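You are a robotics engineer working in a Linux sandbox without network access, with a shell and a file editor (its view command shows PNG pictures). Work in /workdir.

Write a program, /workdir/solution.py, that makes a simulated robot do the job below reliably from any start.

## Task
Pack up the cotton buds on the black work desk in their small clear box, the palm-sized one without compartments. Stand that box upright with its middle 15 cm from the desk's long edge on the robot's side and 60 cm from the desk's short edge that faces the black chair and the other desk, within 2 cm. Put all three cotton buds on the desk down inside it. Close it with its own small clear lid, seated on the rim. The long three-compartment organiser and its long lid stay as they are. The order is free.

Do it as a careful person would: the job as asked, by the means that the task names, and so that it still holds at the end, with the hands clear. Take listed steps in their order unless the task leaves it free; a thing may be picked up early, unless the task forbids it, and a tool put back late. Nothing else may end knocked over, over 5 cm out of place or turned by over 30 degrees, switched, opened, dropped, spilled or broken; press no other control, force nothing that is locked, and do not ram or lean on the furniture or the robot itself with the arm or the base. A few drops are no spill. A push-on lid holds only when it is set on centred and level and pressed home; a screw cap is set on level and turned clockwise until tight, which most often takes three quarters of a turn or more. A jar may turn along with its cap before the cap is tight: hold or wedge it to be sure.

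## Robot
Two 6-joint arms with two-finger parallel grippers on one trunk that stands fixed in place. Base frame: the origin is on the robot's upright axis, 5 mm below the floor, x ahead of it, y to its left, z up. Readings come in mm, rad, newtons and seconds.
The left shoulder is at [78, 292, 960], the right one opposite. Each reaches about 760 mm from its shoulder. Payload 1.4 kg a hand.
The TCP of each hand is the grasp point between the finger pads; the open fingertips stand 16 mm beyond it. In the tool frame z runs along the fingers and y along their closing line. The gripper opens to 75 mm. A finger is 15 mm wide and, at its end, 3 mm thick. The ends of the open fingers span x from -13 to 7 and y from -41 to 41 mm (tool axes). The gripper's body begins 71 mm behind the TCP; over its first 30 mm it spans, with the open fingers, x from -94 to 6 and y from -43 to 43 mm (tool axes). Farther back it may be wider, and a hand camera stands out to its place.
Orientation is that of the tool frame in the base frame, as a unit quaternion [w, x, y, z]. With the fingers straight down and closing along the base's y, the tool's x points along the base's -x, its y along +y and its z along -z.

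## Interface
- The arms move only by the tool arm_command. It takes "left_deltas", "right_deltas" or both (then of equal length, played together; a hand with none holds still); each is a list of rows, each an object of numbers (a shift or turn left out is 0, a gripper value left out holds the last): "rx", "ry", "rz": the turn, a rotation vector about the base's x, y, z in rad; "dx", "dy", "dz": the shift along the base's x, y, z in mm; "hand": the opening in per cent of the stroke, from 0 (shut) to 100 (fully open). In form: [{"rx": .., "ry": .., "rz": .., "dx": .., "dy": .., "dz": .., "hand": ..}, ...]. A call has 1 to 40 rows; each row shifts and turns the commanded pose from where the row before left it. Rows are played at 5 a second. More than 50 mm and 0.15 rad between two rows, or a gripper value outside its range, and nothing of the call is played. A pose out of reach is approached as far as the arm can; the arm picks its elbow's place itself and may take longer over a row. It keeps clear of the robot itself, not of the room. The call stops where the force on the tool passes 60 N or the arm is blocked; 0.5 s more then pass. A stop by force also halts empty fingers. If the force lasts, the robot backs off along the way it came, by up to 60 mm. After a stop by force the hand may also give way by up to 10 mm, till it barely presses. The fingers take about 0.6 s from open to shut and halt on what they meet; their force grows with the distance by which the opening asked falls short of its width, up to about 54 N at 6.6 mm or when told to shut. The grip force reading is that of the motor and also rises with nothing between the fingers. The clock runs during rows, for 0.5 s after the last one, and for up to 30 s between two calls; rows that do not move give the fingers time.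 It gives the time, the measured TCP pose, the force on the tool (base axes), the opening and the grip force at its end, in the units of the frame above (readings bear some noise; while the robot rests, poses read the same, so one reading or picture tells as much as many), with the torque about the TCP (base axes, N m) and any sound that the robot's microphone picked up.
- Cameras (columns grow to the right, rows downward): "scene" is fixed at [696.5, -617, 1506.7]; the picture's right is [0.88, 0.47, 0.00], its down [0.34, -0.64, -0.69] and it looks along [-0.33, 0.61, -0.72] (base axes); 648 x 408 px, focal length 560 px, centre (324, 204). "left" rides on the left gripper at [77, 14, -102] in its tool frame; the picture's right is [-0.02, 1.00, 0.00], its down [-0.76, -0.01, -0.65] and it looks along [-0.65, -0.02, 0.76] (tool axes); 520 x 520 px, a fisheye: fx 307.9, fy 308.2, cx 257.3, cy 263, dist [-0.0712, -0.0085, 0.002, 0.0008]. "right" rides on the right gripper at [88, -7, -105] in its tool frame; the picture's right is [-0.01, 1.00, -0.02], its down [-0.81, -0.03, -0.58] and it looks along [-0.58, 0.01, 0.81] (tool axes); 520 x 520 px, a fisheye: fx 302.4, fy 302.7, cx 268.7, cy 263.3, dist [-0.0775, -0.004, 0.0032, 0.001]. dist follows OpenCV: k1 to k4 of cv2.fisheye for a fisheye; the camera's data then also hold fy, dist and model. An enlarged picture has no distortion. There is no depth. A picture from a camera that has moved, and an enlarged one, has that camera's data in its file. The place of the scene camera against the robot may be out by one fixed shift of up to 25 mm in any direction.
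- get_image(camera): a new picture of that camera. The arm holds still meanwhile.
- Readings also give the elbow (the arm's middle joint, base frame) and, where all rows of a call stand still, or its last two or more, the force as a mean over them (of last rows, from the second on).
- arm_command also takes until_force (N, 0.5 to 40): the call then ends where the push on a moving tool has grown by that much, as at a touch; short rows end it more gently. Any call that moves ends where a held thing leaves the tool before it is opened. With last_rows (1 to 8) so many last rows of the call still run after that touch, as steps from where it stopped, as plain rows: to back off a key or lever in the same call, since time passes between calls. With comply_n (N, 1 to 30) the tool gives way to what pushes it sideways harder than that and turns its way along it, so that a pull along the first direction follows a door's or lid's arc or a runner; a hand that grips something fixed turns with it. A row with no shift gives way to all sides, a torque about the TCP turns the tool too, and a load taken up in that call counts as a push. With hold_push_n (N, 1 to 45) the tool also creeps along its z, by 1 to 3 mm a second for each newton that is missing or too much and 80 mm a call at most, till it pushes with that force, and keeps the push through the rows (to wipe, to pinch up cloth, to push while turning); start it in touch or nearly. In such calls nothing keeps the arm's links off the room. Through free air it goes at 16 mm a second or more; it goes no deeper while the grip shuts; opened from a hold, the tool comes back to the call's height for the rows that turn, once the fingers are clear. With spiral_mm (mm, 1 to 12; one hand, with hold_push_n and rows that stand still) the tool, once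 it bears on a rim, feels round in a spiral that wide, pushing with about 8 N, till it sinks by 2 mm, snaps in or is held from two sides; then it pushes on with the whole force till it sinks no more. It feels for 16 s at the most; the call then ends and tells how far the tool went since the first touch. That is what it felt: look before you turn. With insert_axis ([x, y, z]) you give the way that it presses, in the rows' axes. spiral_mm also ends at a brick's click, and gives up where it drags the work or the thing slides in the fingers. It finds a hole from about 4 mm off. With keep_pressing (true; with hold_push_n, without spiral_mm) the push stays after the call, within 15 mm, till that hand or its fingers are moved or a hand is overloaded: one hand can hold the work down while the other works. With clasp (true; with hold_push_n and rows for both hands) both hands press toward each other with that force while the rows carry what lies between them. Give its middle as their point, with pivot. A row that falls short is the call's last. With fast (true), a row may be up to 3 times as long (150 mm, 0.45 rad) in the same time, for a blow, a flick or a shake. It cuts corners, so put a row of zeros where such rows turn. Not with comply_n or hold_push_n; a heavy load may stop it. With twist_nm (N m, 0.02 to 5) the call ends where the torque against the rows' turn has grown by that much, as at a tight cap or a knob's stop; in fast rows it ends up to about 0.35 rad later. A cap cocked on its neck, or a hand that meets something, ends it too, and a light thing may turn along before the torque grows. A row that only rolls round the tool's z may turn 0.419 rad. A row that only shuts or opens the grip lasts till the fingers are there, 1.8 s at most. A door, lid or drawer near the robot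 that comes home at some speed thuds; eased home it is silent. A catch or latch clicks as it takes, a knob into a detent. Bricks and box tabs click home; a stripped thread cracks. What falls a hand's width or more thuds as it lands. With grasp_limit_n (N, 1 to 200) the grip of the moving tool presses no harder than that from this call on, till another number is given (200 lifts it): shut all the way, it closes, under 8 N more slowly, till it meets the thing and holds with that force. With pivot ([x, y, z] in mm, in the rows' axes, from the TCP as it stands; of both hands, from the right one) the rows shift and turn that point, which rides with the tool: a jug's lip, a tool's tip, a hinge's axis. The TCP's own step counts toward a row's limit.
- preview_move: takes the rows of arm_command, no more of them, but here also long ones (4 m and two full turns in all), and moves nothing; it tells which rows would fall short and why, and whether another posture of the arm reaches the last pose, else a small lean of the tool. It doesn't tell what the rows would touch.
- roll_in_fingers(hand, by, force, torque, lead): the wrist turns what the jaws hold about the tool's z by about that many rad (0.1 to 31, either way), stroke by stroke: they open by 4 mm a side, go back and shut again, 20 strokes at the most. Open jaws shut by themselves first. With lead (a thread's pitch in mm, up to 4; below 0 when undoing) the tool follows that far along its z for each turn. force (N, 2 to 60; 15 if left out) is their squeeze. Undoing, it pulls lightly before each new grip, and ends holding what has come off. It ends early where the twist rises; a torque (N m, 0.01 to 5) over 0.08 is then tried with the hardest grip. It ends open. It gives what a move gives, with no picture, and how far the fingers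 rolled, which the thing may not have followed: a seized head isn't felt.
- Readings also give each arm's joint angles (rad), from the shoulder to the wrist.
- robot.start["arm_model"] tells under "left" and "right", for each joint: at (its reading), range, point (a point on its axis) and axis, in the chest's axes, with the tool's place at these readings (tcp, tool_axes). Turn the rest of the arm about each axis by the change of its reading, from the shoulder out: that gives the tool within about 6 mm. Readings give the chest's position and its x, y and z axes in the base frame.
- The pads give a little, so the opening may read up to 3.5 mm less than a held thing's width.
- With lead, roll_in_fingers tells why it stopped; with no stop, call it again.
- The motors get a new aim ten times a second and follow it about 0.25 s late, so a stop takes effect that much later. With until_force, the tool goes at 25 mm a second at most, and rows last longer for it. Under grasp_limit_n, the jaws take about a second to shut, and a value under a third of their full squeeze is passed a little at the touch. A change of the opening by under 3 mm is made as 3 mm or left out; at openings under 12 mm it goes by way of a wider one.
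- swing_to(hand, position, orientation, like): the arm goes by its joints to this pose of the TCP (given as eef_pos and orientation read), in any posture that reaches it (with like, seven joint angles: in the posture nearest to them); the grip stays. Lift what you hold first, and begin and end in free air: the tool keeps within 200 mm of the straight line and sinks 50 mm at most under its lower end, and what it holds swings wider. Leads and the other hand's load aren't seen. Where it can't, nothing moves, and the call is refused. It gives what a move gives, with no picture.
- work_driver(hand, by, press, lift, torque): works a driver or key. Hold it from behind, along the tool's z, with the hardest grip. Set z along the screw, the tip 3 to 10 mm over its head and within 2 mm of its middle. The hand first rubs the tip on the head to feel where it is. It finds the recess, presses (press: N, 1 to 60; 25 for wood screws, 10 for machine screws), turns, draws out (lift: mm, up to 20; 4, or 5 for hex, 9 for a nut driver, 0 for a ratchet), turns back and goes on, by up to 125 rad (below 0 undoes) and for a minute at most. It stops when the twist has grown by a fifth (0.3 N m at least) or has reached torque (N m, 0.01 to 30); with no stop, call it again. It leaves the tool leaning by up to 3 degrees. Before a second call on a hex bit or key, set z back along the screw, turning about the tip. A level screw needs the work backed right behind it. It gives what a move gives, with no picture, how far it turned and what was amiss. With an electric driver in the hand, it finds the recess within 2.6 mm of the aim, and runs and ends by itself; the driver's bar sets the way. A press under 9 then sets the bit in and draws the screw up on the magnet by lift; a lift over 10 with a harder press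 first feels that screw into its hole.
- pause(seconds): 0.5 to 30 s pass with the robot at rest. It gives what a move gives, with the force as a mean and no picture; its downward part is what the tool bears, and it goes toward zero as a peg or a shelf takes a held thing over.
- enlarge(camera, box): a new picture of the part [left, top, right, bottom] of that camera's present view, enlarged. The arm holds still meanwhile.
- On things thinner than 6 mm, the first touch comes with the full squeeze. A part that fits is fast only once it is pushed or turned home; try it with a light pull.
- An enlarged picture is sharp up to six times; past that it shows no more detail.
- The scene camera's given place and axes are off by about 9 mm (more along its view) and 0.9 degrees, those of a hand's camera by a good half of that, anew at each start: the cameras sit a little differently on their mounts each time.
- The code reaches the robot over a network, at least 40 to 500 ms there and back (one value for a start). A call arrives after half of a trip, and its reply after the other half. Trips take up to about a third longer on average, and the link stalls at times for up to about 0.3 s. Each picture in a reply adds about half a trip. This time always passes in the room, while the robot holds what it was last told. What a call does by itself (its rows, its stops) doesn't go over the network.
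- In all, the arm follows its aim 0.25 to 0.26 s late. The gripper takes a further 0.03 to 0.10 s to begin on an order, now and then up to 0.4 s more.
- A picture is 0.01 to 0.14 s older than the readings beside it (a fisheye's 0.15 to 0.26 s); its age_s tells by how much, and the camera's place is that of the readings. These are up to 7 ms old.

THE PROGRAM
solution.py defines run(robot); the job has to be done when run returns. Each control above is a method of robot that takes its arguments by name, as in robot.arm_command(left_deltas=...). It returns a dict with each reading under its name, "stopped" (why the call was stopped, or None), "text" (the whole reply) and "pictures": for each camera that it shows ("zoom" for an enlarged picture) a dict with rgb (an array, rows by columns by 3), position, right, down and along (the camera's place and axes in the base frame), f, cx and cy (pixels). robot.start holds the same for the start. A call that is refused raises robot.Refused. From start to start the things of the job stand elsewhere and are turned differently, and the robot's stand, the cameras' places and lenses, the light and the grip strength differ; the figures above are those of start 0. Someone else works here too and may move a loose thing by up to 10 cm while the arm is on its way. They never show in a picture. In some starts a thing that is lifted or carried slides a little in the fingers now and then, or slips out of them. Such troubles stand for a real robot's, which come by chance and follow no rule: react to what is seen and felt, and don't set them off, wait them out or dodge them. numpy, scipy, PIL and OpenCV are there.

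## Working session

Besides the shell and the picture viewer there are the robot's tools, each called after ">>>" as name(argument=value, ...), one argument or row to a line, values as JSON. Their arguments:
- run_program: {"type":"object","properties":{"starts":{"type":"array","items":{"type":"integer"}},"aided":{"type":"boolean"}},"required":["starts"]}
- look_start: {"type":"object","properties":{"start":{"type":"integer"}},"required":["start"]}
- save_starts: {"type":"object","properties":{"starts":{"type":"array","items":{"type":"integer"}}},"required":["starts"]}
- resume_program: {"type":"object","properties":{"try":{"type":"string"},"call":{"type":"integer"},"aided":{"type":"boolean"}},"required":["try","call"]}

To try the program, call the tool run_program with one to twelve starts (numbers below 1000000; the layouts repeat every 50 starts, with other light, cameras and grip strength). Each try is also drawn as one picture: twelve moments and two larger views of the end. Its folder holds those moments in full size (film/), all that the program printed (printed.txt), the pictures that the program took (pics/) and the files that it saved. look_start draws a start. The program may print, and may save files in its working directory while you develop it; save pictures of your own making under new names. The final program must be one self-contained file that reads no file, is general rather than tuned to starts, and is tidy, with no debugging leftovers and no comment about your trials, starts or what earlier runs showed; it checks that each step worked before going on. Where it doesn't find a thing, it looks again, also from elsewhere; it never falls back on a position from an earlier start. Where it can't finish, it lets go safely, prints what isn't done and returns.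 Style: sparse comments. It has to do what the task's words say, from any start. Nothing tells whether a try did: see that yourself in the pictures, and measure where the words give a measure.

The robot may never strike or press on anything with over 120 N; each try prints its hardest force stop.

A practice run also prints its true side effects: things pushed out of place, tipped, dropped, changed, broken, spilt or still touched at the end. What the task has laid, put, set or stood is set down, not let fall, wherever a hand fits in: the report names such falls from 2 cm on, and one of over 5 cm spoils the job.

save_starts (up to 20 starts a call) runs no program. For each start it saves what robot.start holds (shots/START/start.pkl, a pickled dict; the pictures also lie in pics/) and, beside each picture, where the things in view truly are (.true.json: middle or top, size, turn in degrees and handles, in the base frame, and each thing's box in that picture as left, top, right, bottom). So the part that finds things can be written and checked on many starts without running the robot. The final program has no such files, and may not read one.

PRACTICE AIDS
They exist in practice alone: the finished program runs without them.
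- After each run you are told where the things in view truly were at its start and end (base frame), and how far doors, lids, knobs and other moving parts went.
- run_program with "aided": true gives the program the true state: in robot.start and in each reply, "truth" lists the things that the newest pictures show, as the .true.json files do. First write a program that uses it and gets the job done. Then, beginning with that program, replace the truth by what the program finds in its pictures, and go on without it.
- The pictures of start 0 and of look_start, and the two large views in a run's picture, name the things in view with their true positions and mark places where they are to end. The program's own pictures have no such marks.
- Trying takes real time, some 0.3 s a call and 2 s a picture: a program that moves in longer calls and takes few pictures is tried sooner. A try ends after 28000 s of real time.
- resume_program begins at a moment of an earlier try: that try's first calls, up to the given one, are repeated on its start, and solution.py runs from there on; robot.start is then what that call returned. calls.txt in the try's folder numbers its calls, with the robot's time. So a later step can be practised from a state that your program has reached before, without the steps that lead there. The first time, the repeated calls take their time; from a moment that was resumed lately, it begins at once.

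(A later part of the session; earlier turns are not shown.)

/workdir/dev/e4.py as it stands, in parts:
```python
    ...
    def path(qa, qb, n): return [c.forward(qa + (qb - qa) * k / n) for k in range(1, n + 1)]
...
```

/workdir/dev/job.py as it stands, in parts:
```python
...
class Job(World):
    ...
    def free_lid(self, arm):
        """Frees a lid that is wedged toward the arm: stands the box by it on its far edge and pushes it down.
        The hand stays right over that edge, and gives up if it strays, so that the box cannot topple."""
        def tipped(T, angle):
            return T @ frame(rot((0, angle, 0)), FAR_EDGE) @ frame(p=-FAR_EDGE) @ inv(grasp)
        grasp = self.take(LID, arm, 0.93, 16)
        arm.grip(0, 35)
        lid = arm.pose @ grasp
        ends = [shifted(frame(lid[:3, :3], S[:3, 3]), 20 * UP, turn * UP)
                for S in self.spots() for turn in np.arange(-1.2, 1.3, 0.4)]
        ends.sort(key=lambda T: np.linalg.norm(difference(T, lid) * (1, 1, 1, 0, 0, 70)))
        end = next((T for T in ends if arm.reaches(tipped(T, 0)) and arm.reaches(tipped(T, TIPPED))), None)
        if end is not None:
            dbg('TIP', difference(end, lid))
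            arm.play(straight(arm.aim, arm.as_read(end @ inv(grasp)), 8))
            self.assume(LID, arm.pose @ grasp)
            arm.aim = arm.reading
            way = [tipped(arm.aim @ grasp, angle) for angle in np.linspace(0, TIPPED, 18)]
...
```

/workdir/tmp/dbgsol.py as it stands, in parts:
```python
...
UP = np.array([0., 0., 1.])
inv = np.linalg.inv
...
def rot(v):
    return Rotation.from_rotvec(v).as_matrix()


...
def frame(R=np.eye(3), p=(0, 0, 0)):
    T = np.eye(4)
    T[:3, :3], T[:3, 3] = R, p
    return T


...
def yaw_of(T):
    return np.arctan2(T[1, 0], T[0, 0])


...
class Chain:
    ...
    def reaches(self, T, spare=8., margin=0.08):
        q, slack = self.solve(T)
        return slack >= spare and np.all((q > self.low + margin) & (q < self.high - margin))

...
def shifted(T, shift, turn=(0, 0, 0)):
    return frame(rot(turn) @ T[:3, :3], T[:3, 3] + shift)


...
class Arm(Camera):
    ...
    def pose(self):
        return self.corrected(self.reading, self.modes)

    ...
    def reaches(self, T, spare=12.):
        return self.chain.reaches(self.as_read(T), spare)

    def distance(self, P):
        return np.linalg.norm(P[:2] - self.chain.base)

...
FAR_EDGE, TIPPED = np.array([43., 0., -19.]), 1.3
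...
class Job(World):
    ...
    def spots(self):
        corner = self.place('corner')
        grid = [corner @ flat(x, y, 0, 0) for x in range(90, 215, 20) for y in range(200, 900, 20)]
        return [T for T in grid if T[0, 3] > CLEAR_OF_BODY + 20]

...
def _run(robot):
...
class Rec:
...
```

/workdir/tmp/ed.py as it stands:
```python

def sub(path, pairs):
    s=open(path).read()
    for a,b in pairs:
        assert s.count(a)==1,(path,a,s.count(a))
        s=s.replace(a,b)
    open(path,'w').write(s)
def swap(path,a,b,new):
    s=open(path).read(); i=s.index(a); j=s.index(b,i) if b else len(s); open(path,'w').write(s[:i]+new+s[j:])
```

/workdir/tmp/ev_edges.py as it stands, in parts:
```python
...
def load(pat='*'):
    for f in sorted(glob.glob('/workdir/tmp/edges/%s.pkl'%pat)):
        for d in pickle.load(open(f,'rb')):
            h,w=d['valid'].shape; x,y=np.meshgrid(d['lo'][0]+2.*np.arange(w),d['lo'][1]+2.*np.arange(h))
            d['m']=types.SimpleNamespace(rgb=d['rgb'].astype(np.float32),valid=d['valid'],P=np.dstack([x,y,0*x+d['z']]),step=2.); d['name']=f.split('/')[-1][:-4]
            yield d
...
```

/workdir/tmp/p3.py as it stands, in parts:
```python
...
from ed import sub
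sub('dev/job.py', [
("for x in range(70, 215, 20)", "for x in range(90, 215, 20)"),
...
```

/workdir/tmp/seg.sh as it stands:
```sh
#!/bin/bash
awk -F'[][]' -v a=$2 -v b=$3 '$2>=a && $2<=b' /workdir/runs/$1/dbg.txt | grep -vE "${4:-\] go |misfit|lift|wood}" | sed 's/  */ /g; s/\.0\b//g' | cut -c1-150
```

>>> run_program(
  starts=[1077,1078,1127,1075,1036,1037,1038,1039,1040,1042,1043,1044],
  aided=true,
)

```text
start 1077: the program ran to its end; ended at 1424 s after 537 calls; force stops 0; side effects: none; picture: runs/139_start1077/film.png
truly, at the start (base frame, mm): cotton bud box middle [520.0, -187.0, 769.0], turned 11.0 degrees; work desk top [729.0, 129.0, 760.0], turned -84.0 degrees; cotton bud middle [464.0, 349.0, 762.0], turned 126.0 degrees; cotton bud middle [386.0, 57.0, 762.0], turned 88.0 degrees; cotton bud middle [676.0, 253.0, 762.0], turned 48.0 degrees; cotton bud box lid middle [582.0, -16.0, 764.0], turned -17.0 degrees
truly, at the end (base frame, mm): cotton bud box middle [520.0, 95.0, 769.0], turned -70.0 degrees; work desk top [729.0, 129.0, 760.0], turned -84.0 degrees; cotton bud middle [508.0, 86.0, 766.0], turned 110.0 degrees; cotton bud middle [531.0, 94.0, 766.0], turned -70.0 degrees; cotton bud middle [519.0, 90.0, 766.0], turned -70.0 degrees; cotton bud box lid middle [519.0, 95.0, 779.0], turned -70.0 degrees; sixty second key middle [641.0, 577.0, 849.0], slid to -0.0 (shut 0.0, open 2.0); practice tile middle [663.0, 465.0, 764.0], turned -9.0 degrees
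truly, parts that move: sixty second key slides from 0 (shut) to 2 (open) mm: -0 at the start, -0 to -0 on the way, -0 at the end; thirty second key slides from 0 (shut) to 2 (open) mm: -0 at the start, -0 to -0 on the way, -0 at the end
VERDICT goal [-1. -2.] buds 3 lid [-1.  0. 10.] 0 setbacks 3 sets 1 presses 7

start 1078: the program ran to its end; ended at 841 s after 312 calls; force stops 0; side effects: none; picture: runs/139_start1078/film.png
truly, at the start (base frame, mm): cotton bud box middle [525.0, -59.0, 769.0], turned 2.0 degrees; work desk top [719.0, 25.0, 759.0], turned -92.0 degrees; cotton bud middle [463.0, 207.0, 761.0], turned 115.0 degrees; cotton bud middle [420.0, 58.0, 761.0], turned -23.0 degrees; cotton bud middle [644.0, 277.0, 761.0], turned -120.0 degrees; cotton bud box lid middle [689.0, -65.0, 764.0], turned -83.0 degrees
truly, at the end (base frame, mm): cotton bud box middle [509.0, 23.0, 769.0], turned -7.0 degrees; work desk top [719.0, 25.0, 759.0], turned -92.0 degrees; cotton bud middle [506.0, 27.0, 765.0], turned 174.0 degrees; cotton bud middle [503.0, 10.0, 765.0], turned -7.0 degrees; cotton bud middle [505.0, 21.0, 765.0], turned 175.0 degrees; cotton bud box lid middle [510.0, 24.0, 779.0], turned 173.0 degrees; sixty second key middle [698.0, 481.0, 849.0], slid to -0.0 (shut 0.0, open 2.0); practice tile middle [650.0, 360.0, 764.0], turned 20.0 degrees
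truly, parts that move: sixty second key slides from 0 (shut) to 2 (open) mm: -0 at the start, -0 to -0 on the way, -0 at the end; thirty second key slides from 0 (shut) to 2 (open) mm: -0 at the start, -0 to -0 on the way, -0 at the end
VERDICT goal [0. 1.] buds 3 lid [ 1.  1. 10.] 0 setbacks 1 sets 1 presses 1

start 1127: the program ran to its end; ended at 772 s after 270 calls; force stops 0; side effects: none; picture: runs/139_start1127/film.png
truly, at the start (base frame, mm): cotton bud box middle [520.0, -187.0, 769.0], turned 11.0 degrees; work desk top [729.0, 129.0, 760.0], turned -84.0 degrees; cotton bud middle [464.0, 349.0, 762.0], turned 126.0 degrees; cotton bud middle [386.0, 57.0, 762.0], turned 88.0 degrees; cotton bud middle [676.0, 253.0, 762.0], turned 48.0 degrees; cotton bud box lid middle [582.0, -16.0, 764.0], turned -17.0 degrees
truly, at the end (base frame, mm): cotton bud box middle [520.0, 95.0, 769.0], turned 4.0 degrees; work desk top [729.0, 129.0, 760.0], turned -84.0 degrees; cotton bud middle [518.0, 78.0, 766.0], turned -176.0 degrees; cotton bud middle [515.0, 105.0, 766.0], turned 3.0 degrees; cotton bud middle [517.0, 90.0, 766.0], turned 1.0 degrees; cotton bud box lid middle [521.0, 95.0, 779.0], turned 4.0 degrees; sixty second key middle [641.0, 577.0, 849.0], slid to -0.0 (shut 0.0, open 2.0); practice tile middle [663.0, 465.0, 764.0], turned -9.0 degrees
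truly, parts that move: sixty second key slides from 0 (shut) to 2 (open) mm: -0 at the start, -0 to -0 on the way, -0 at the end; thirty second key slides from 0 (shut) to 2 (open) mm: -0 at the start, -0 to -0 on the way, -0 at the end
VERDICT goal [-1. -2.] buds 3 lid [ 1.  0. 10.] 0 setbacks 0 sets 1 presses 1

start 1075: the program ran to its end; ended at 740 s after 288 calls; force stops 0; side effects: none; picture: runs/139_start1075/film.png
truly, at the start (base frame, mm): cotton bud box middle [502.0, -128.0, 756.0], turned 1.0 degrees; work desk top [727.0, 146.0, 746.0], turned -87.0 degrees; cotton bud middle [378.0, 333.0, 748.0], turned -91.0 degrees; cotton bud middle [430.0, 154.0, 748.0], turned 67.0 degrees; cotton bud middle [645.0, 189.0, 748.0], turned 137.0 degrees; cotton bud box lid middle [704.0, 41.0, 750.0], turned 129.0 degrees
truly, at the end (base frame, mm): cotton bud box middle [513.0, 125.0, 756.0], turned 8.0 degrees; work desk top [727.0, 146.0, 746.0], turned -87.0 degrees; cotton bud middle [506.0, 139.0, 752.0], turned -173.0 degrees; cotton bud middle [511.0, 104.0, 752.0], turned 7.0 degrees; cotton bud middle [508.0, 125.0, 752.0], turned -173.0 degrees; cotton bud box lid middle [513.0, 125.0, 765.0], turned -172.0 degrees; practice tile middle [631.0, 431.0, 751.0], turned -52.0 degrees; sixty second key middle [662.0, 598.0, 836.0], slid to -0.0 (shut 0.0, open 2.0)
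truly, parts that move: sixty second key slides from 0 (shut) to 2 (open) mm: -0 at the start, -0 to -0 on the way, -0 at the end
VERDICT goal [-5. -0.] buds 3 lid [0. 0. 9.] 0 setbacks 1 sets 1 presses 1

start 1036: the program ran to its end; ended at 540 s after 215 calls; force stops 0; side effects: none; picture: runs/139_start1036/film.png
truly, at the start (base frame, mm): cotton bud box middle [368.0, -95.0, 766.0], turned -8.0 degrees; work desk top [662.0, 47.0, 756.0], turned -94.0 degrees; cotton bud middle [485.0, 156.0, 758.0], turned -126.0 degrees; cotton bud middle [333.0, 41.0, 758.0], turned 9.0 degrees; cotton bud middle [545.0, 305.0, 758.0], turned -27.0 degrees; cotton bud box lid middle [470.0, -206.0, 761.0], turned -101.0 degrees; nail sticker sheet middle [644.0, -317.0, 757.0], its own corners [[618.0, -361.0, 756.0], [679.0, -354.0, 756.0], [670.0, -273.0, 756.0], [608.0, -280.0, 756.0]], 100% lying open
truly, at the end (base frame, mm): cotton bud box middle [452.0, 56.0, 766.0], turned -7.0 degrees; work desk top [662.0, 47.0, 756.0], turned -94.0 degrees; cotton bud middle [449.0, 32.0, 762.0], turned 172.0 degrees; cotton bud middle [449.0, 64.0, 762.0], turned -4.0 degrees; cotton bud middle [451.0, 55.0, 762.0], turned -6.0 degrees; cotton bud box lid middle [452.0, 56.0, 776.0], turned 173.0 degrees; sixty second key middle [657.0, 503.0, 846.0], slid to -0.0 (shut 0.0, open 2.0); thirty second key middle [664.0, 587.0, 846.0], slid to -0.0 (shut 0.0, open 2.0); practice tile middle [646.0, 360.0, 761.0], turned -28.0 degrees
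truly, parts that move: sixty second key slides from 0 (shut) to 2 (open) mm: -0 at the start, -0 to -0 on the way, -0 at the end; thirty second key slides from 0 (shut) to 2 (open) mm: -0 at the start, -0 to -0 on the way, -0 at the end
VERDICT goal [0. 4.] buds 3 lid [ 0.  0. 10.] 0 setbacks 0 sets 1 presses 1

start 1037: the program ran to its end; ended at 675 s after 270 calls; force stops 0; side effects: none; picture: runs/139_start1037/film.png
truly, at the start (base frame, mm): cotton bud box middle [451.0, -53.0, 763.0], turned -7.0 degrees; work desk top [678.0, 66.0, 753.0], turned -93.0 degrees; cotton bud middle [468.0, 234.0, 755.0], turned -46.0 degrees; cotton bud middle [443.0, -160.0, 755.0], turned 86.0 degrees; cotton bud middle [539.0, 335.0, 755.0], turned 11.0 degrees; cotton bud box lid middle [629.0, -64.0, 758.0], turned -18.0 degrees
truly, at the end (base frame, mm): cotton bud box middle [468.0, 59.0, 763.0], turned -5.0 degrees; work desk top [678.0, 66.0, 753.0], turned -93.0 degrees; cotton bud middle [461.0, 38.0, 759.0], turned -5.0 degrees; cotton bud middle [465.0, 62.0, 759.0], turned -5.0 degrees; cotton bud middle [463.0, 53.0, 759.0], turned -4.0 degrees; cotton bud box lid middle [468.0, 59.0, 773.0], turned -5.0 degrees; sixty second key middle [660.0, 522.0, 843.0], slid to -0.0 (shut 0.0, open 2.0)
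truly, parts that move: sixty second key slides from 0 (shut) to 2 (open) mm: -0 at the start, -0 to -0 on the way, -0 at the end; thirty second key slides from 0 (shut) to 2 (open) mm: -0 at the start, -0 to -0 on the way, -0 at the end
VERDICT goal [ 0. -8.] buds 3 lid [ 0.  0. 10.] 0 setbacks 1 sets 1 presses 1

start 1038: the program ran to its end; ended at 733 s after 292 calls; force stops 1, the hardest at 71 N; side effects: none; picture: runs/139_start1038/film.png
truly, at the start (base frame, mm): cotton bud box middle [397.0, -157.0, 767.0], turned 5.0 degrees; work desk top [660.0, 123.0, 757.0], turned -84.0 degrees; cotton bud middle [435.0, 282.0, 759.0], turned 27.0 degrees; cotton bud middle [473.0, -12.0, 759.0], turned -68.0 degrees; cotton bud middle [552.0, 251.0, 759.0], turned -91.0 degrees; cotton bud box lid middle [598.0, -61.0, 762.0], turned 165.0 degrees; practice tile middle [555.0, 425.0, 762.0], turned -2.0 degrees
truly, at the end (base frame, mm): cotton bud box middle [446.0, 91.0, 767.0], turned -1.0 degrees; work desk top [660.0, 123.0, 757.0], turned -84.0 degrees; cotton bud middle [444.0, 71.0, 763.0], turned 4.0 degrees; cotton bud middle [442.0, 99.0, 763.0], turned -180.0 degrees; cotton bud middle [442.0, 88.0, 763.0], turned 1.0 degrees; cotton bud box lid middle [446.0, 91.0, 777.0], turned 179.0 degrees; sixty second key middle [572.0, 571.0, 847.0], slid to -0.0 (shut 0.0, open 2.0); practice tile middle [555.0, 425.0, 762.0], turned -2.0 degrees; thirty second key middle [563.0, 654.0, 847.0], slid to -0.0 (shut 0.0, open 2.0); nail lamp middle [601.0, 616.0, 802.0], turned -84.0 degrees
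truly, parts that move: sixty second key slides from 0 (shut) to 2 (open) mm: -0 at the start, -0 to -0 on the way, -0 at the end; thirty second key slides from 0 (shut) to 2 (open) mm: -0 at the start, -0 to -0 on the way, -0 at the end
VERDICT goal [-6. -0.] buds 3 lid [ 0.  0. 10.] 0 setbacks 1 sets 1 presses 1

start 1039: the program ran to its end; ended at 705 s after 258 calls; force stops 0; side effects: none; picture: runs/139_start1039/film.png
truly, at the start (base frame, mm): cotton bud box middle [404.0, -245.0, 757.0], turned 6.0 degrees; work desk top [705.0, 62.0, 747.0], turned -89.0 degrees; cotton bud middle [494.0, 201.0, 749.0], turned -171.0 degrees; cotton bud middle [406.0, -43.0, 749.0], turned 101.0 degrees; cotton bud middle [595.0, 244.0, 749.0], turned 104.0 degrees; cotton bud box lid middle [602.0, -139.0, 752.0], turned 163.0 degrees
truly, at the end (base frame, mm): cotton bud box middle [497.0, 52.0, 757.0], turned -4.0 degrees; work desk top [705.0, 62.0, 747.0], turned -89.0 degrees; cotton bud middle [492.0, 33.0, 753.0], turned 178.0 degrees; cotton bud middle [494.0, 60.0, 753.0], turned -4.0 degrees; cotton bud middle [493.0, 49.0, 753.0], turned 176.0 degrees; cotton bud box lid middle [497.0, 52.0, 767.0], turned 175.0 degrees; sixty second key middle [658.0, 515.0, 837.0], slid to -0.0 (shut 0.0, open 2.0); practice tile middle [616.0, 403.0, 752.0], turned -10.0 degrees; thirty second key middle [657.0, 599.0, 837.0], slid to -0.0 (shut 0.0, open 2.0)
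truly, parts that move: sixty second key slides from 0 (shut) to 2 (open) mm: -0 at the start, -0 to -0 on the way, -0 at the end; thirty second key slides from 0 (shut) to 2 (open) mm: -0 at the start, -0 to -0 on the way, -0 at the end
VERDICT goal [2. 4.] buds 3 lid [ 0.  0. 10.] 0 setbacks 0 sets 1 presses 1

start 1040: the program ran to its end; ended at 714 s after 273 calls; force stops 0; side effects: none; picture: runs/139_start1040/film.png
truly, at the start (base frame, mm): cotton bud box middle [391.0, -207.0, 768.0], turned 6.0 degrees; work desk top [691.0, 69.0, 758.0], turned -86.0 degrees; cotton bud middle [418.0, 220.0, 760.0], turned -11.0 degrees; cotton bud middle [433.0, -34.0, 760.0], turned 28.0 degrees; cotton bud middle [558.0, 74.0, 760.0], turned -55.0 degrees; cotton bud box lid middle [645.0, -30.0, 762.0], turned -30.0 degrees; practice tile middle [560.0, 387.0, 763.0], turned 27.0 degrees
truly, at the end (base frame, mm): cotton bud box middle [484.0, 49.0, 768.0], turned -2.0 degrees; work desk top [691.0, 69.0, 758.0], turned -86.0 degrees; cotton bud middle [480.0, 26.0, 764.0], turned 0.0 degrees; cotton bud middle [480.0, 56.0, 764.0], turned -3.0 degrees; cotton bud middle [480.0, 46.0, 764.0], turned -1.0 degrees; cotton bud box lid middle [484.0, 49.0, 777.0], turned -2.0 degrees; practice tile middle [560.0, 387.0, 763.0], turned 27.0 degrees; sixty second key middle [623.0, 520.0, 848.0], slid to -0.0 (shut 0.0, open 2.0); nail lamp middle [654.0, 564.0, 803.0], turned -86.0 degrees
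truly, parts that move: sixty second key slides from 0 (shut) to 2 (open) mm: -0 at the start, -0 to -0 on the way, -0 at the end; thirty second key slides from 0 (shut) to 2 (open) mm: -0 at the start, -0 to -0 on the way, -0 at the end
VERDICT goal [2. 5.] buds 3 lid [0. 0. 9.] 0 setbacks 0 sets 1 presses 1

start 1042: the program ran to its end; ended at 727 s after 273 calls; force stops 0; side effects: none; picture: runs/139_start1042/film.png
truly, at the start (base frame, mm): cotton bud box middle [425.0, -257.0, 763.0], turned -3.0 degrees; work desk top [736.0, 30.0, 753.0], turned -91.0 degrees; cotton bud middle [553.0, 216.0, 755.0], turned -42.0 degrees; cotton bud middle [412.0, -52.0, 755.0], turned 125.0 degrees; cotton bud middle [646.0, 118.0, 755.0], turned -170.0 degrees; cotton bud box lid middle [654.0, -6.0, 758.0], turned 2.0 degrees
truly, at the end (base frame, mm): cotton bud box middle [534.0, 18.0, 763.0], turned -5.0 degrees; work desk top [736.0, 30.0, 753.0], turned -91.0 degrees; cotton bud middle [532.0, -2.0, 759.0], turned -5.0 degrees; cotton bud middle [531.0, 25.0, 759.0], turned 174.0 degrees; cotton bud middle [529.0, 12.0, 759.0], turned 175.0 degrees; cotton bud box lid middle [534.0, 18.0, 773.0], turned -5.0 degrees
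truly, parts that move: sixty second key slides from 0 (shut) to 2 (open) mm: -0 at the start, -0 to -0 on the way, -0 at the end; thirty second key slides from 0 (shut) to 2 (open) mm: -0 at the start, -0 to -0 on the way, -0 at the end
VERDICT goal [ 8. -6.] buds 3 lid [ 0.  0. 10.] 0 setbacks 0 sets 1 presses 1

start 1043: the program ran to its end; ended at 733 s after 270 calls; force stops 0; side effects: none; picture: runs/139_start1043/film.png
truly, at the start (base frame, mm): cotton bud box middle [366.0, -83.0, 769.0], turned 4.0 degrees; work desk top [644.0, 117.0, 759.0], turned -85.0 degrees; cotton bud middle [346.0, 139.0, 761.0], turned 6.0 degrees; cotton bud middle [469.0, -18.0, 761.0], turned 153.0 degrees; cotton bud middle [484.0, 318.0, 761.0], turned -109.0 degrees; cotton bud box lid middle [577.0, 101.0, 764.0], turned 21.0 degrees; practice tile middle [544.0, 453.0, 764.0], turned 9.0 degrees; sixty second key middle [568.0, 567.0, 849.0], slid to -0.0 (shut 0.0, open 2.0)
truly, at the end (base frame, mm): cotton bud box middle [439.0, 89.0, 769.0], turned 10.0 degrees; work desk top [644.0, 117.0, 759.0], turned -85.0 degrees; cotton bud middle [435.0, 102.0, 765.0], turned 10.0 degrees; cotton bud middle [430.0, 112.0, 765.0], turned -170.0 degrees; cotton bud middle [431.0, 107.0, 765.0], turned -170.0 degrees; cotton bud box lid middle [439.0, 89.0, 779.0], turned 11.0 degrees; sixty second key middle [568.0, 567.0, 849.0], slid to -0.0 (shut 0.0, open 2.0); practice tile middle [544.0, 453.0, 764.0], turned 9.0 degrees; nail lamp middle [598.0, 611.0, 804.0], turned -85.0 degrees
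truly, parts that move: sixty second key slides from 0 (shut) to 2 (open) mm: -0 at the start, -0 to -0 on the way, -0 at the end; thirty second key slides from 0 (shut) to 2 (open) mm: -0 at the start, -0 to -0 on the way, -0 at the end
VERDICT goal [3. 0.] buds 3 lid [ 0.  0. 10.] 0 setbacks 0 sets 1 presses 1

start 1044: the program ran to its end; ended at 748 s after 270 calls; force stops 0; side effects: none; picture: runs/139_start1044/film.png
truly, at the start (base frame, mm): cotton bud box middle [457.0, -119.0, 757.0], turned -2.0 degrees; work desk top [736.0, 67.0, 747.0], turned -87.0 degrees; cotton bud middle [432.0, 278.0, 749.0], turned 159.0 degrees; cotton bud middle [424.0, 70.0, 749.0], turned -32.0 degrees; cotton bud middle [494.0, 167.0, 749.0], turned 105.0 degrees; cotton bud box lid middle [649.0, -106.0, 751.0], turned -58.0 degrees; practice tile middle [607.0, 401.0, 752.0], turned -5.0 degrees
truly, at the end (base frame, mm): cotton bud box middle [533.0, 50.0, 757.0], turned -3.0 degrees; work desk top [736.0, 67.0, 747.0], turned -87.0 degrees; cotton bud middle [529.0, 54.0, 753.0], turned 179.0 degrees; cotton bud middle [528.0, 31.0, 753.0], turned -3.0 degrees; cotton bud middle [528.0, 46.0, 753.0], turned 177.0 degrees; cotton bud box lid middle [533.0, 50.0, 766.0], turned -3.0 degrees; practice tile middle [607.0, 401.0, 752.0], turned -5.0 degrees; sixty second key middle [673.0, 519.0, 837.0], slid to -0.0 (shut 0.0, open 2.0); thirty second key middle [668.0, 603.0, 837.0], slid to -0.0 (shut 0.0, open 2.0)
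truly, parts that move: sixty second key slides from 0 (shut) to 2 (open) mm: -0 at the start, -0 to -0 on the way, -0 at the end; thirty second key slides from 0 (shut) to 2 (open) mm: -0 at the start, -0 to -0 on the way, -0 at the end
VERDICT goal [6. 4.] buds 3 lid [0. 0. 9.] 0 setbacks 0 sets 1 presses 1
```

```bash
cd /workdir; grep -H SETBACK runs/139_*/dbg.txt | sed 's#runs/139_start##; s#/dbg.txt##' | cut -c1-130; n=$(grep -m1 STOP runs/139_start1038/dbg.txt | awk -F'[][]' '{print $2}'); tmp/seg.sh 139_start1038 $((n-6)) $((n+4)) 'misfit|wood|fit '; echo; grep -E 'REL|LIE|TIP |DRAG|SETB|GOAL|\] ON|HELD|NUDGE un' runs/139_start1077/dbg.txt | grep -v PUSHED | sed 's/  */ /g; s/\.0\b//g' | cut -c1-125
```

```text
1037:[66] SETBACK the bud is not in the fingers
1038:[134] SETBACK the bud is not in the fingers
1075:[29] SETBACK the box was moved
1077:[293] SETBACK the box was moved
1077:[373] SETBACK the box was moved
1077:[451] SETBACK the box was moved
1078:[94] SETBACK the bud is not in the fingers
[126] bud left [0.26 3.25]
[127] go [-0.64 2.52 -1.52] 2.64
[128] go [ 2.16 -2.88 2.68] 3.69
[129] go [-1.64 0.32 -0.92] 1.7
[130] go [ 0.36 1.22 -0.62] 1.3
[131] down [0.32 1.17 3.65] [0.8 0.5 2.5]
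[132] STOP stopped in row 1 (left hand): the force on the tool passed its limit at 71 N (the readings are from after the stop); the commanded pose is 
[133] lift 22 [-0.62 0.14 22.4 ] [ 0.09 1.72 -0.05]
[133] width 0
[133] TRUE bud [426, -8, 763] 6 0 [761, 765]
[133] TRUE bud [422, 14, 763] -174 0 [761, 765]
[133] TRUE bud [524, 250, 759] -84 180 [757, 761]
[134] stick 0.01
[134] white 0
[134] end None
[134] SETBACK the bud is not in the fingers
[135] lift 0.69 [11.18 0.78 28.2 ] [-0.02 -1.62 0.21]
[136] go [ 0.23 1.39 -1.25] 1.46

[171] DRAG left 0.5 1.4 [597.24 -12.01] [561.01 -23.46] 0
[186] DRAG left 0.4 1.4 [570.13 -32.58] [492.07 -47.18] 0
[212] HELD 0.56 [-0.47 2.26 -1.18 0.06 0.07 0.14]
[214] ON [-3.57 -2.88 19.09 0.28 -0.22 0.05] [-1.5 -0.6 1.9]
[217] REL FREE box [494, -170] 5 lid [-5. -4. 15.] 1 tilt 6 [14. 35.] belief [ 1. -1.]
[222] REL NUDGE box [491, -135] 6 lid [-5. -1. 12.] -1 tilt 3 [15. 30.] belief [-0. 3.]
[230] LIE 6.6 17.5 [-3.81 -0.56 56.87]
[236] REL NUDGE box [534, -133] 7 lid [-5. 0. 12.] 0 tilt 3 [15. 30.] belief [-2. 2.]
[243] REL PRESSED box [536, -133] 7 lid [-6. 0. 12.] 0 tilt 3 [15. 30.] belief [0. 0.]
[251] LIE 5.94 16.39 [-3.39 -0.75 56.9 ]
[256] REL NUDGE box [575, -129] 6 lid [-6. -1. 12.] -1 tilt 3 [15. 30.] belief [4. 3.]
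[263] REL PRESSED box [578, -129] 6 lid [-5. 0. 12.] -1 tilt 3 [15. 30.] belief [-3. -0.]
[265] DRAG right 0.3 1.4 [ 578.68 -115.47] [ 544.16 -208.05] 0
[282] LIE 7.14 18.17 [-3.87 -0.28 56.86]
[293] SETBACK the box was moved
[306] LIE 6.23 16.02 [-3.55 -0.38 56.89]
[314] REL FREED box [557, -222] 5 lid [-6. -1. 12.] -1 tilt 3 [15. 30.] belief [ 2. -1.]
[321] REL PRESSED box [558, -222] 5 lid [-5. -1. 12.] -1 tilt 3 [15. 30.] belief [ 0. -0.]
[329] LIE 6.16 15.95 [-3.49 -0.36 56.89]
[334] REL NUDGE box [601, -220] 3 lid [-5. 0. 12.] -1 tilt 3 [15. 30.] belief [1. 1.]
[341] REL PRESSED box [606, -219] 3 lid [-6. 0. 12.] -1 tilt 3 [15. 30.] belief [-3. -1.]
[343] DRAG right 0.3 1.4 [ 610.48 -230.28] [ 544.27 -156.95] 0
[364] LIE 5.78 16.29 [-3.43 -0.36 56.9 ]
[373] SETBACK the box was moved
[386] LIE 5.8 16.38 [-3.34 -0.39 56.9 ]
[394] REL FREED box [541, -145] 3 lid [-5. -1. 12.] -1 tilt 3 [15. 30.] belief [1. 1.]
[401] REL PRESSED box [542, -145] 3 lid [-5. 0. 12.] -1 tilt 3 [15. 30.] belief [-0. -0.]
[409] LIE 5.77 16.42 [-3.45 -0.38 56.9 ]
[415] REL NUDGE box [585, -145] 0 lid [-5. 0. 12.] -1 tilt 3 [15. 30.] belief [0. 2.]
[422] REL PRESSED box [588, -144] 0 lid [-5. 0. 12.] -1 tilt 3 [15. 30.] belief [-2. -0.]
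[424] DRAG right 0.3 1.4 [ 588.66 -131.15] [ 555.73 -224.3 ] 0
[444] LIE 6.2 16.08 [-3.44 -0.15 56.89]
[451] SETBACK the box was moved
[464] LIE 6.26 16.46 [-3.49 -0.33 56.89]
[471] TIP [-68.63 55.38 3.54 0. -0. -1.2 ]
[474] REL TIPPED box [512, -235] -70 lid [ 3. -9. 9.] 3 tilt 69 [ 7. 100.] belief [-20. 52.]
[492] REL FREED box [493, -188] -71 lid [ 0. -1. 10.] 0 tilt 0 [15. 25.] belief [ 2. -3.]
[500] REL PRESSED box [495, -188] -71 lid [-1. 0. 10.] 0 tilt 0 [15. 24.] belief [-1. -2.]
[508] LIE 1.31 13.62 [-0.27 -0.21 57. ]
[510] GOAL [ -25.61 -285.53 15. ] [-1.24 -1.04]
[510] DRAG right 0.4 -1.4 [ 494.35 -189.46] [519.96 96.06] 0
[524] GOAL [ 4.61 5.36 15.61] [-1.24 -1.04]
[524] DRAG left 0.1 1.4 [524.57 101.43] [519.96 96.06] 0
[535] GOAL [-0.51 -1.25 15.59] [-1.24 -1.04]
```

```bash
cd /workdir && cat > tmp/r7.py <<'EOF'
import sys,pickle; sys.path.insert(0,'/workdir/tmp')
import dbgsol as S, numpy as np
from dbgsol import *
log=pickle.load(open('runs/139_start1077/log.pkl','rb'))
o=S.Job.take
def take(s,shell,arm,pitch,behind=0):
    grasp=o(s,shell,arm,pitch,behind)
    if behind:
        def tipped(T, angle): return T @ frame(rot((0, angle, 0)), FAR_EDGE) @ frame(p=-FAR_EDGE) @ inv(grasp)
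        lid=arm.pose@grasp; spots=[P for P in s.spots() if arm.distance(P[:3,3])<520]
        print(len(S.LOG),lid[:2,3].round(),round(yaw_of(lid),2),{round(t,1):sum(bool(arm.reaches(tipped(T,0)) and arm.reaches(tipped(T,1.3))) for P in spots for T in [shifted(frame(lid[:3,:3],P[:3,3]),20*UP,t*UP)]) for t in np.arange(-2,2.1,.2).tolist()},flush=True)
    return grasp
S.Job.take=take
try: S._run(S.Rec(None,log[:472]))
except S.EndOfLog: pass
EOF
time python3 tmp/r7.py; tmp/seg.sh 139_start1078 86 95 'misfit|wood|fit |go '; tmp/seg.sh 139_start1037 58 67 'misfit|wood|fit |go '
```

```text
311 [ 553. -224.] 0.09 {-2.0: 0, -1.8: 0, -1.6: 0, -1.4: 1, -1.2: 0, -1.0: 0, -0.8: 0, -0.6: 0, -0.4: 0, -0.2: 0, -0.0: 0, 0.2: 0, 0.4: 0, 0.6: 0, 0.8: 0, 1.0: 0, 1.2: 0, 1.4: 2, 1.6: 1, 1.8: 0, 2.0: 0}
391 [ 537. -145.] 0.05 {-2.0: 0, -1.8: 0, -1.6: 0, -1.4: 1, -1.2: 0, -1.0: 0, -0.8: 0, -0.6: 0, -0.4: 0, -0.2: 0, -0.0: 0, 0.2: 0, 0.4: 0, 0.6: 0, 0.8: 0, 1.0: 0, 1.2: 0, 1.4: 0, 1.6: 1, 1.8: 0, 2.0: 0}
471 [ 563. -244.] -0.01 {-2.0: 0, -1.8: 0, -1.6: 0, -1.4: 1, -1.2: 1, -1.0: 0, -0.8: 0, -0.6: 0, -0.4: 0, -0.2: 0, -0.0: 0, 0.2: 0, 0.4: 0, 0.6: 0, 0.8: 0, 1.0: 0, 1.2: 0, 1.4: 0, 1.6: 0, 1.8: 0, 2.0: 0}
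[87] bud left [-0.93 -0.59]
[87] PICK left 0.15 [0. 0. 0.]
[89] bud left [-4.2 -0.49]
[91] down [-0.29 0.11 -0.69] [-0.3 0.2 5.7]
[93] lift 22 [-8.27 -0.27 23.6 ] [0.11 3.1 0.08]
[93] width 0
[93] TRUE bud [463, 207, 761] 115 0 [759, 763]
[93] TRUE bud [420, 58, 761] -23 0 [759, 763]
[93] TRUE bud [644, 277, 761] -120 0 [759, 763]
[94] stick 0.05
[94] white 0
[94] end None
[94] SETBACK the bud is not in the fingers
[95] lift 8.33 [ 7.25 0.65 22.5 ] [0. 0. 0.]
[59] bud right [-1.83 5.2 ]
[59] PICK right 0.15 [ 0. 0. -0.]
[61] bud right [-2.2 7.83]
[63] down [ 0.31 -0.05 1.05] [-2.7 0.7 5.1]
[65] lift 22 [-8.98 -1. 24.1 ] [-0.11 3.32 -0.04]
[65] width 0
[65] TRUE bud [468, 234, 755] -46 0 [753, 757]
[65] TRUE bud [441, -161, 755] 86 0 [753, 757]
[65] TRUE bud [539, 335, 755] 11 0 [753, 757]
[66] stick 0.17
[66] end -13.3
[66] SETBACK the bud is not in the fingers
[67] lift 6.22 [ 5.44 -0.08 20. ] [0.12 0.3 0.03]
real	2m27.531s
user	2m27.727s
sys	0m0.368s
```

```bash
cd /workdir && python3 - <<'EOF'
import sys; sys.path.insert(0,'tmp')
from ed import sub
sub('dev/job.py',[("for turn in np.arange(-1.2, 1.3, 0.4)]","for turn in np.r_[-1.4, -1.2:1.3:0.4, 1.4]]")])
EOF
python3 dev/final.py && python3 -m py_compile solution.py && cp solution.py dev/tidy140.py && diff dev/tidy137.py solution.py; awk 'length>120' solution.py | wc -l; grep -nE 'dbg|truth|open\(|pickle' solution.py
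```

```text
379c379,387
<     return s[steps.argmax()] + STICK / 2 - 0.8 if steps.max() > 0.07 else None
---
>     return s[steps.argmax()] + STICK / 2 - 0.8 if steps.max() > 0.07 else white_bud_offset(view, T)
> 
> 
> def white_bud_offset(view, T):
>     """The same for an overexposed bud, whose wood looks like its cotton: by where the white stroke ends."""
>     s = np.arange(-58, -9, 0.25)
>     grey, _, _ = patch(view, T, s, np.arange(-2, 2.1, 0.25))
>     run = run_through(grey.max(axis=0) > 215, np.searchsorted(s, -20))
>     return s[run][0] + BUD_LENGTH / 2 if run.sum() > 60 and not run[:8].any() else None
954c962,963
<         if (unknown or loose) and not raised and not tells_apart(view, shell, S, score):
---
>         doubtful = unknown or loose or np.linalg.norm((S - T)[:2, 3]) > 55
>         if doubtful and not raised and not tells_apart(view, shell, S, score):
1236c1245,1253
<         """Drags the shell toward a free place where the arm can grasp it."""
---
>         """Drags the shell toward a free place where the arm can grasp it. A lid on the desk may end farther out."""
>         def stretch(S):
>             return max(0, arm.distance(S[:3, 3]) - 480)
> 
>         def is_handy(S):
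>             if not stretch(S):
>                 return arm.distance(S[:3, 3]) > 330
>             farther = shifted(S, 25 * unit(np.r_[S[:2, 3] - arm.chain.base, 0]))
>             return shell is LID and not self.lid_raised and stretch(S) < 50 and self.pitch_for(arm, farther)
1238,1239c1255,1257
<         ends = [flat(*S[:3, 3], yaw_of(T)) for S in self.spots() if 330 < arm.distance(S[:3, 3]) < 480]
<         end = best_place(ends, lambda S: np.linalg.norm(S - T) + self.crowding(shell, T, S))
---
>         ends = (flat(*S[:3, 3], yaw_of(T)) for S in self.spots() if np.linalg.norm((S - T)[:2, 3]) > 15)
>         end = best_place(filter(is_handy, ends),
>                          lambda S: np.linalg.norm(S - T) + 2 * stretch(S) + self.crowding(shell, T, S))
1498c1516
<                 for S in self.spots() for turn in np.arange(-1.2, 1.3, 0.4)]
---
>                 for S in self.spots() for turn in np.r_[-1.4, -1.2:1.3:0.4, 1.4]]
0
```

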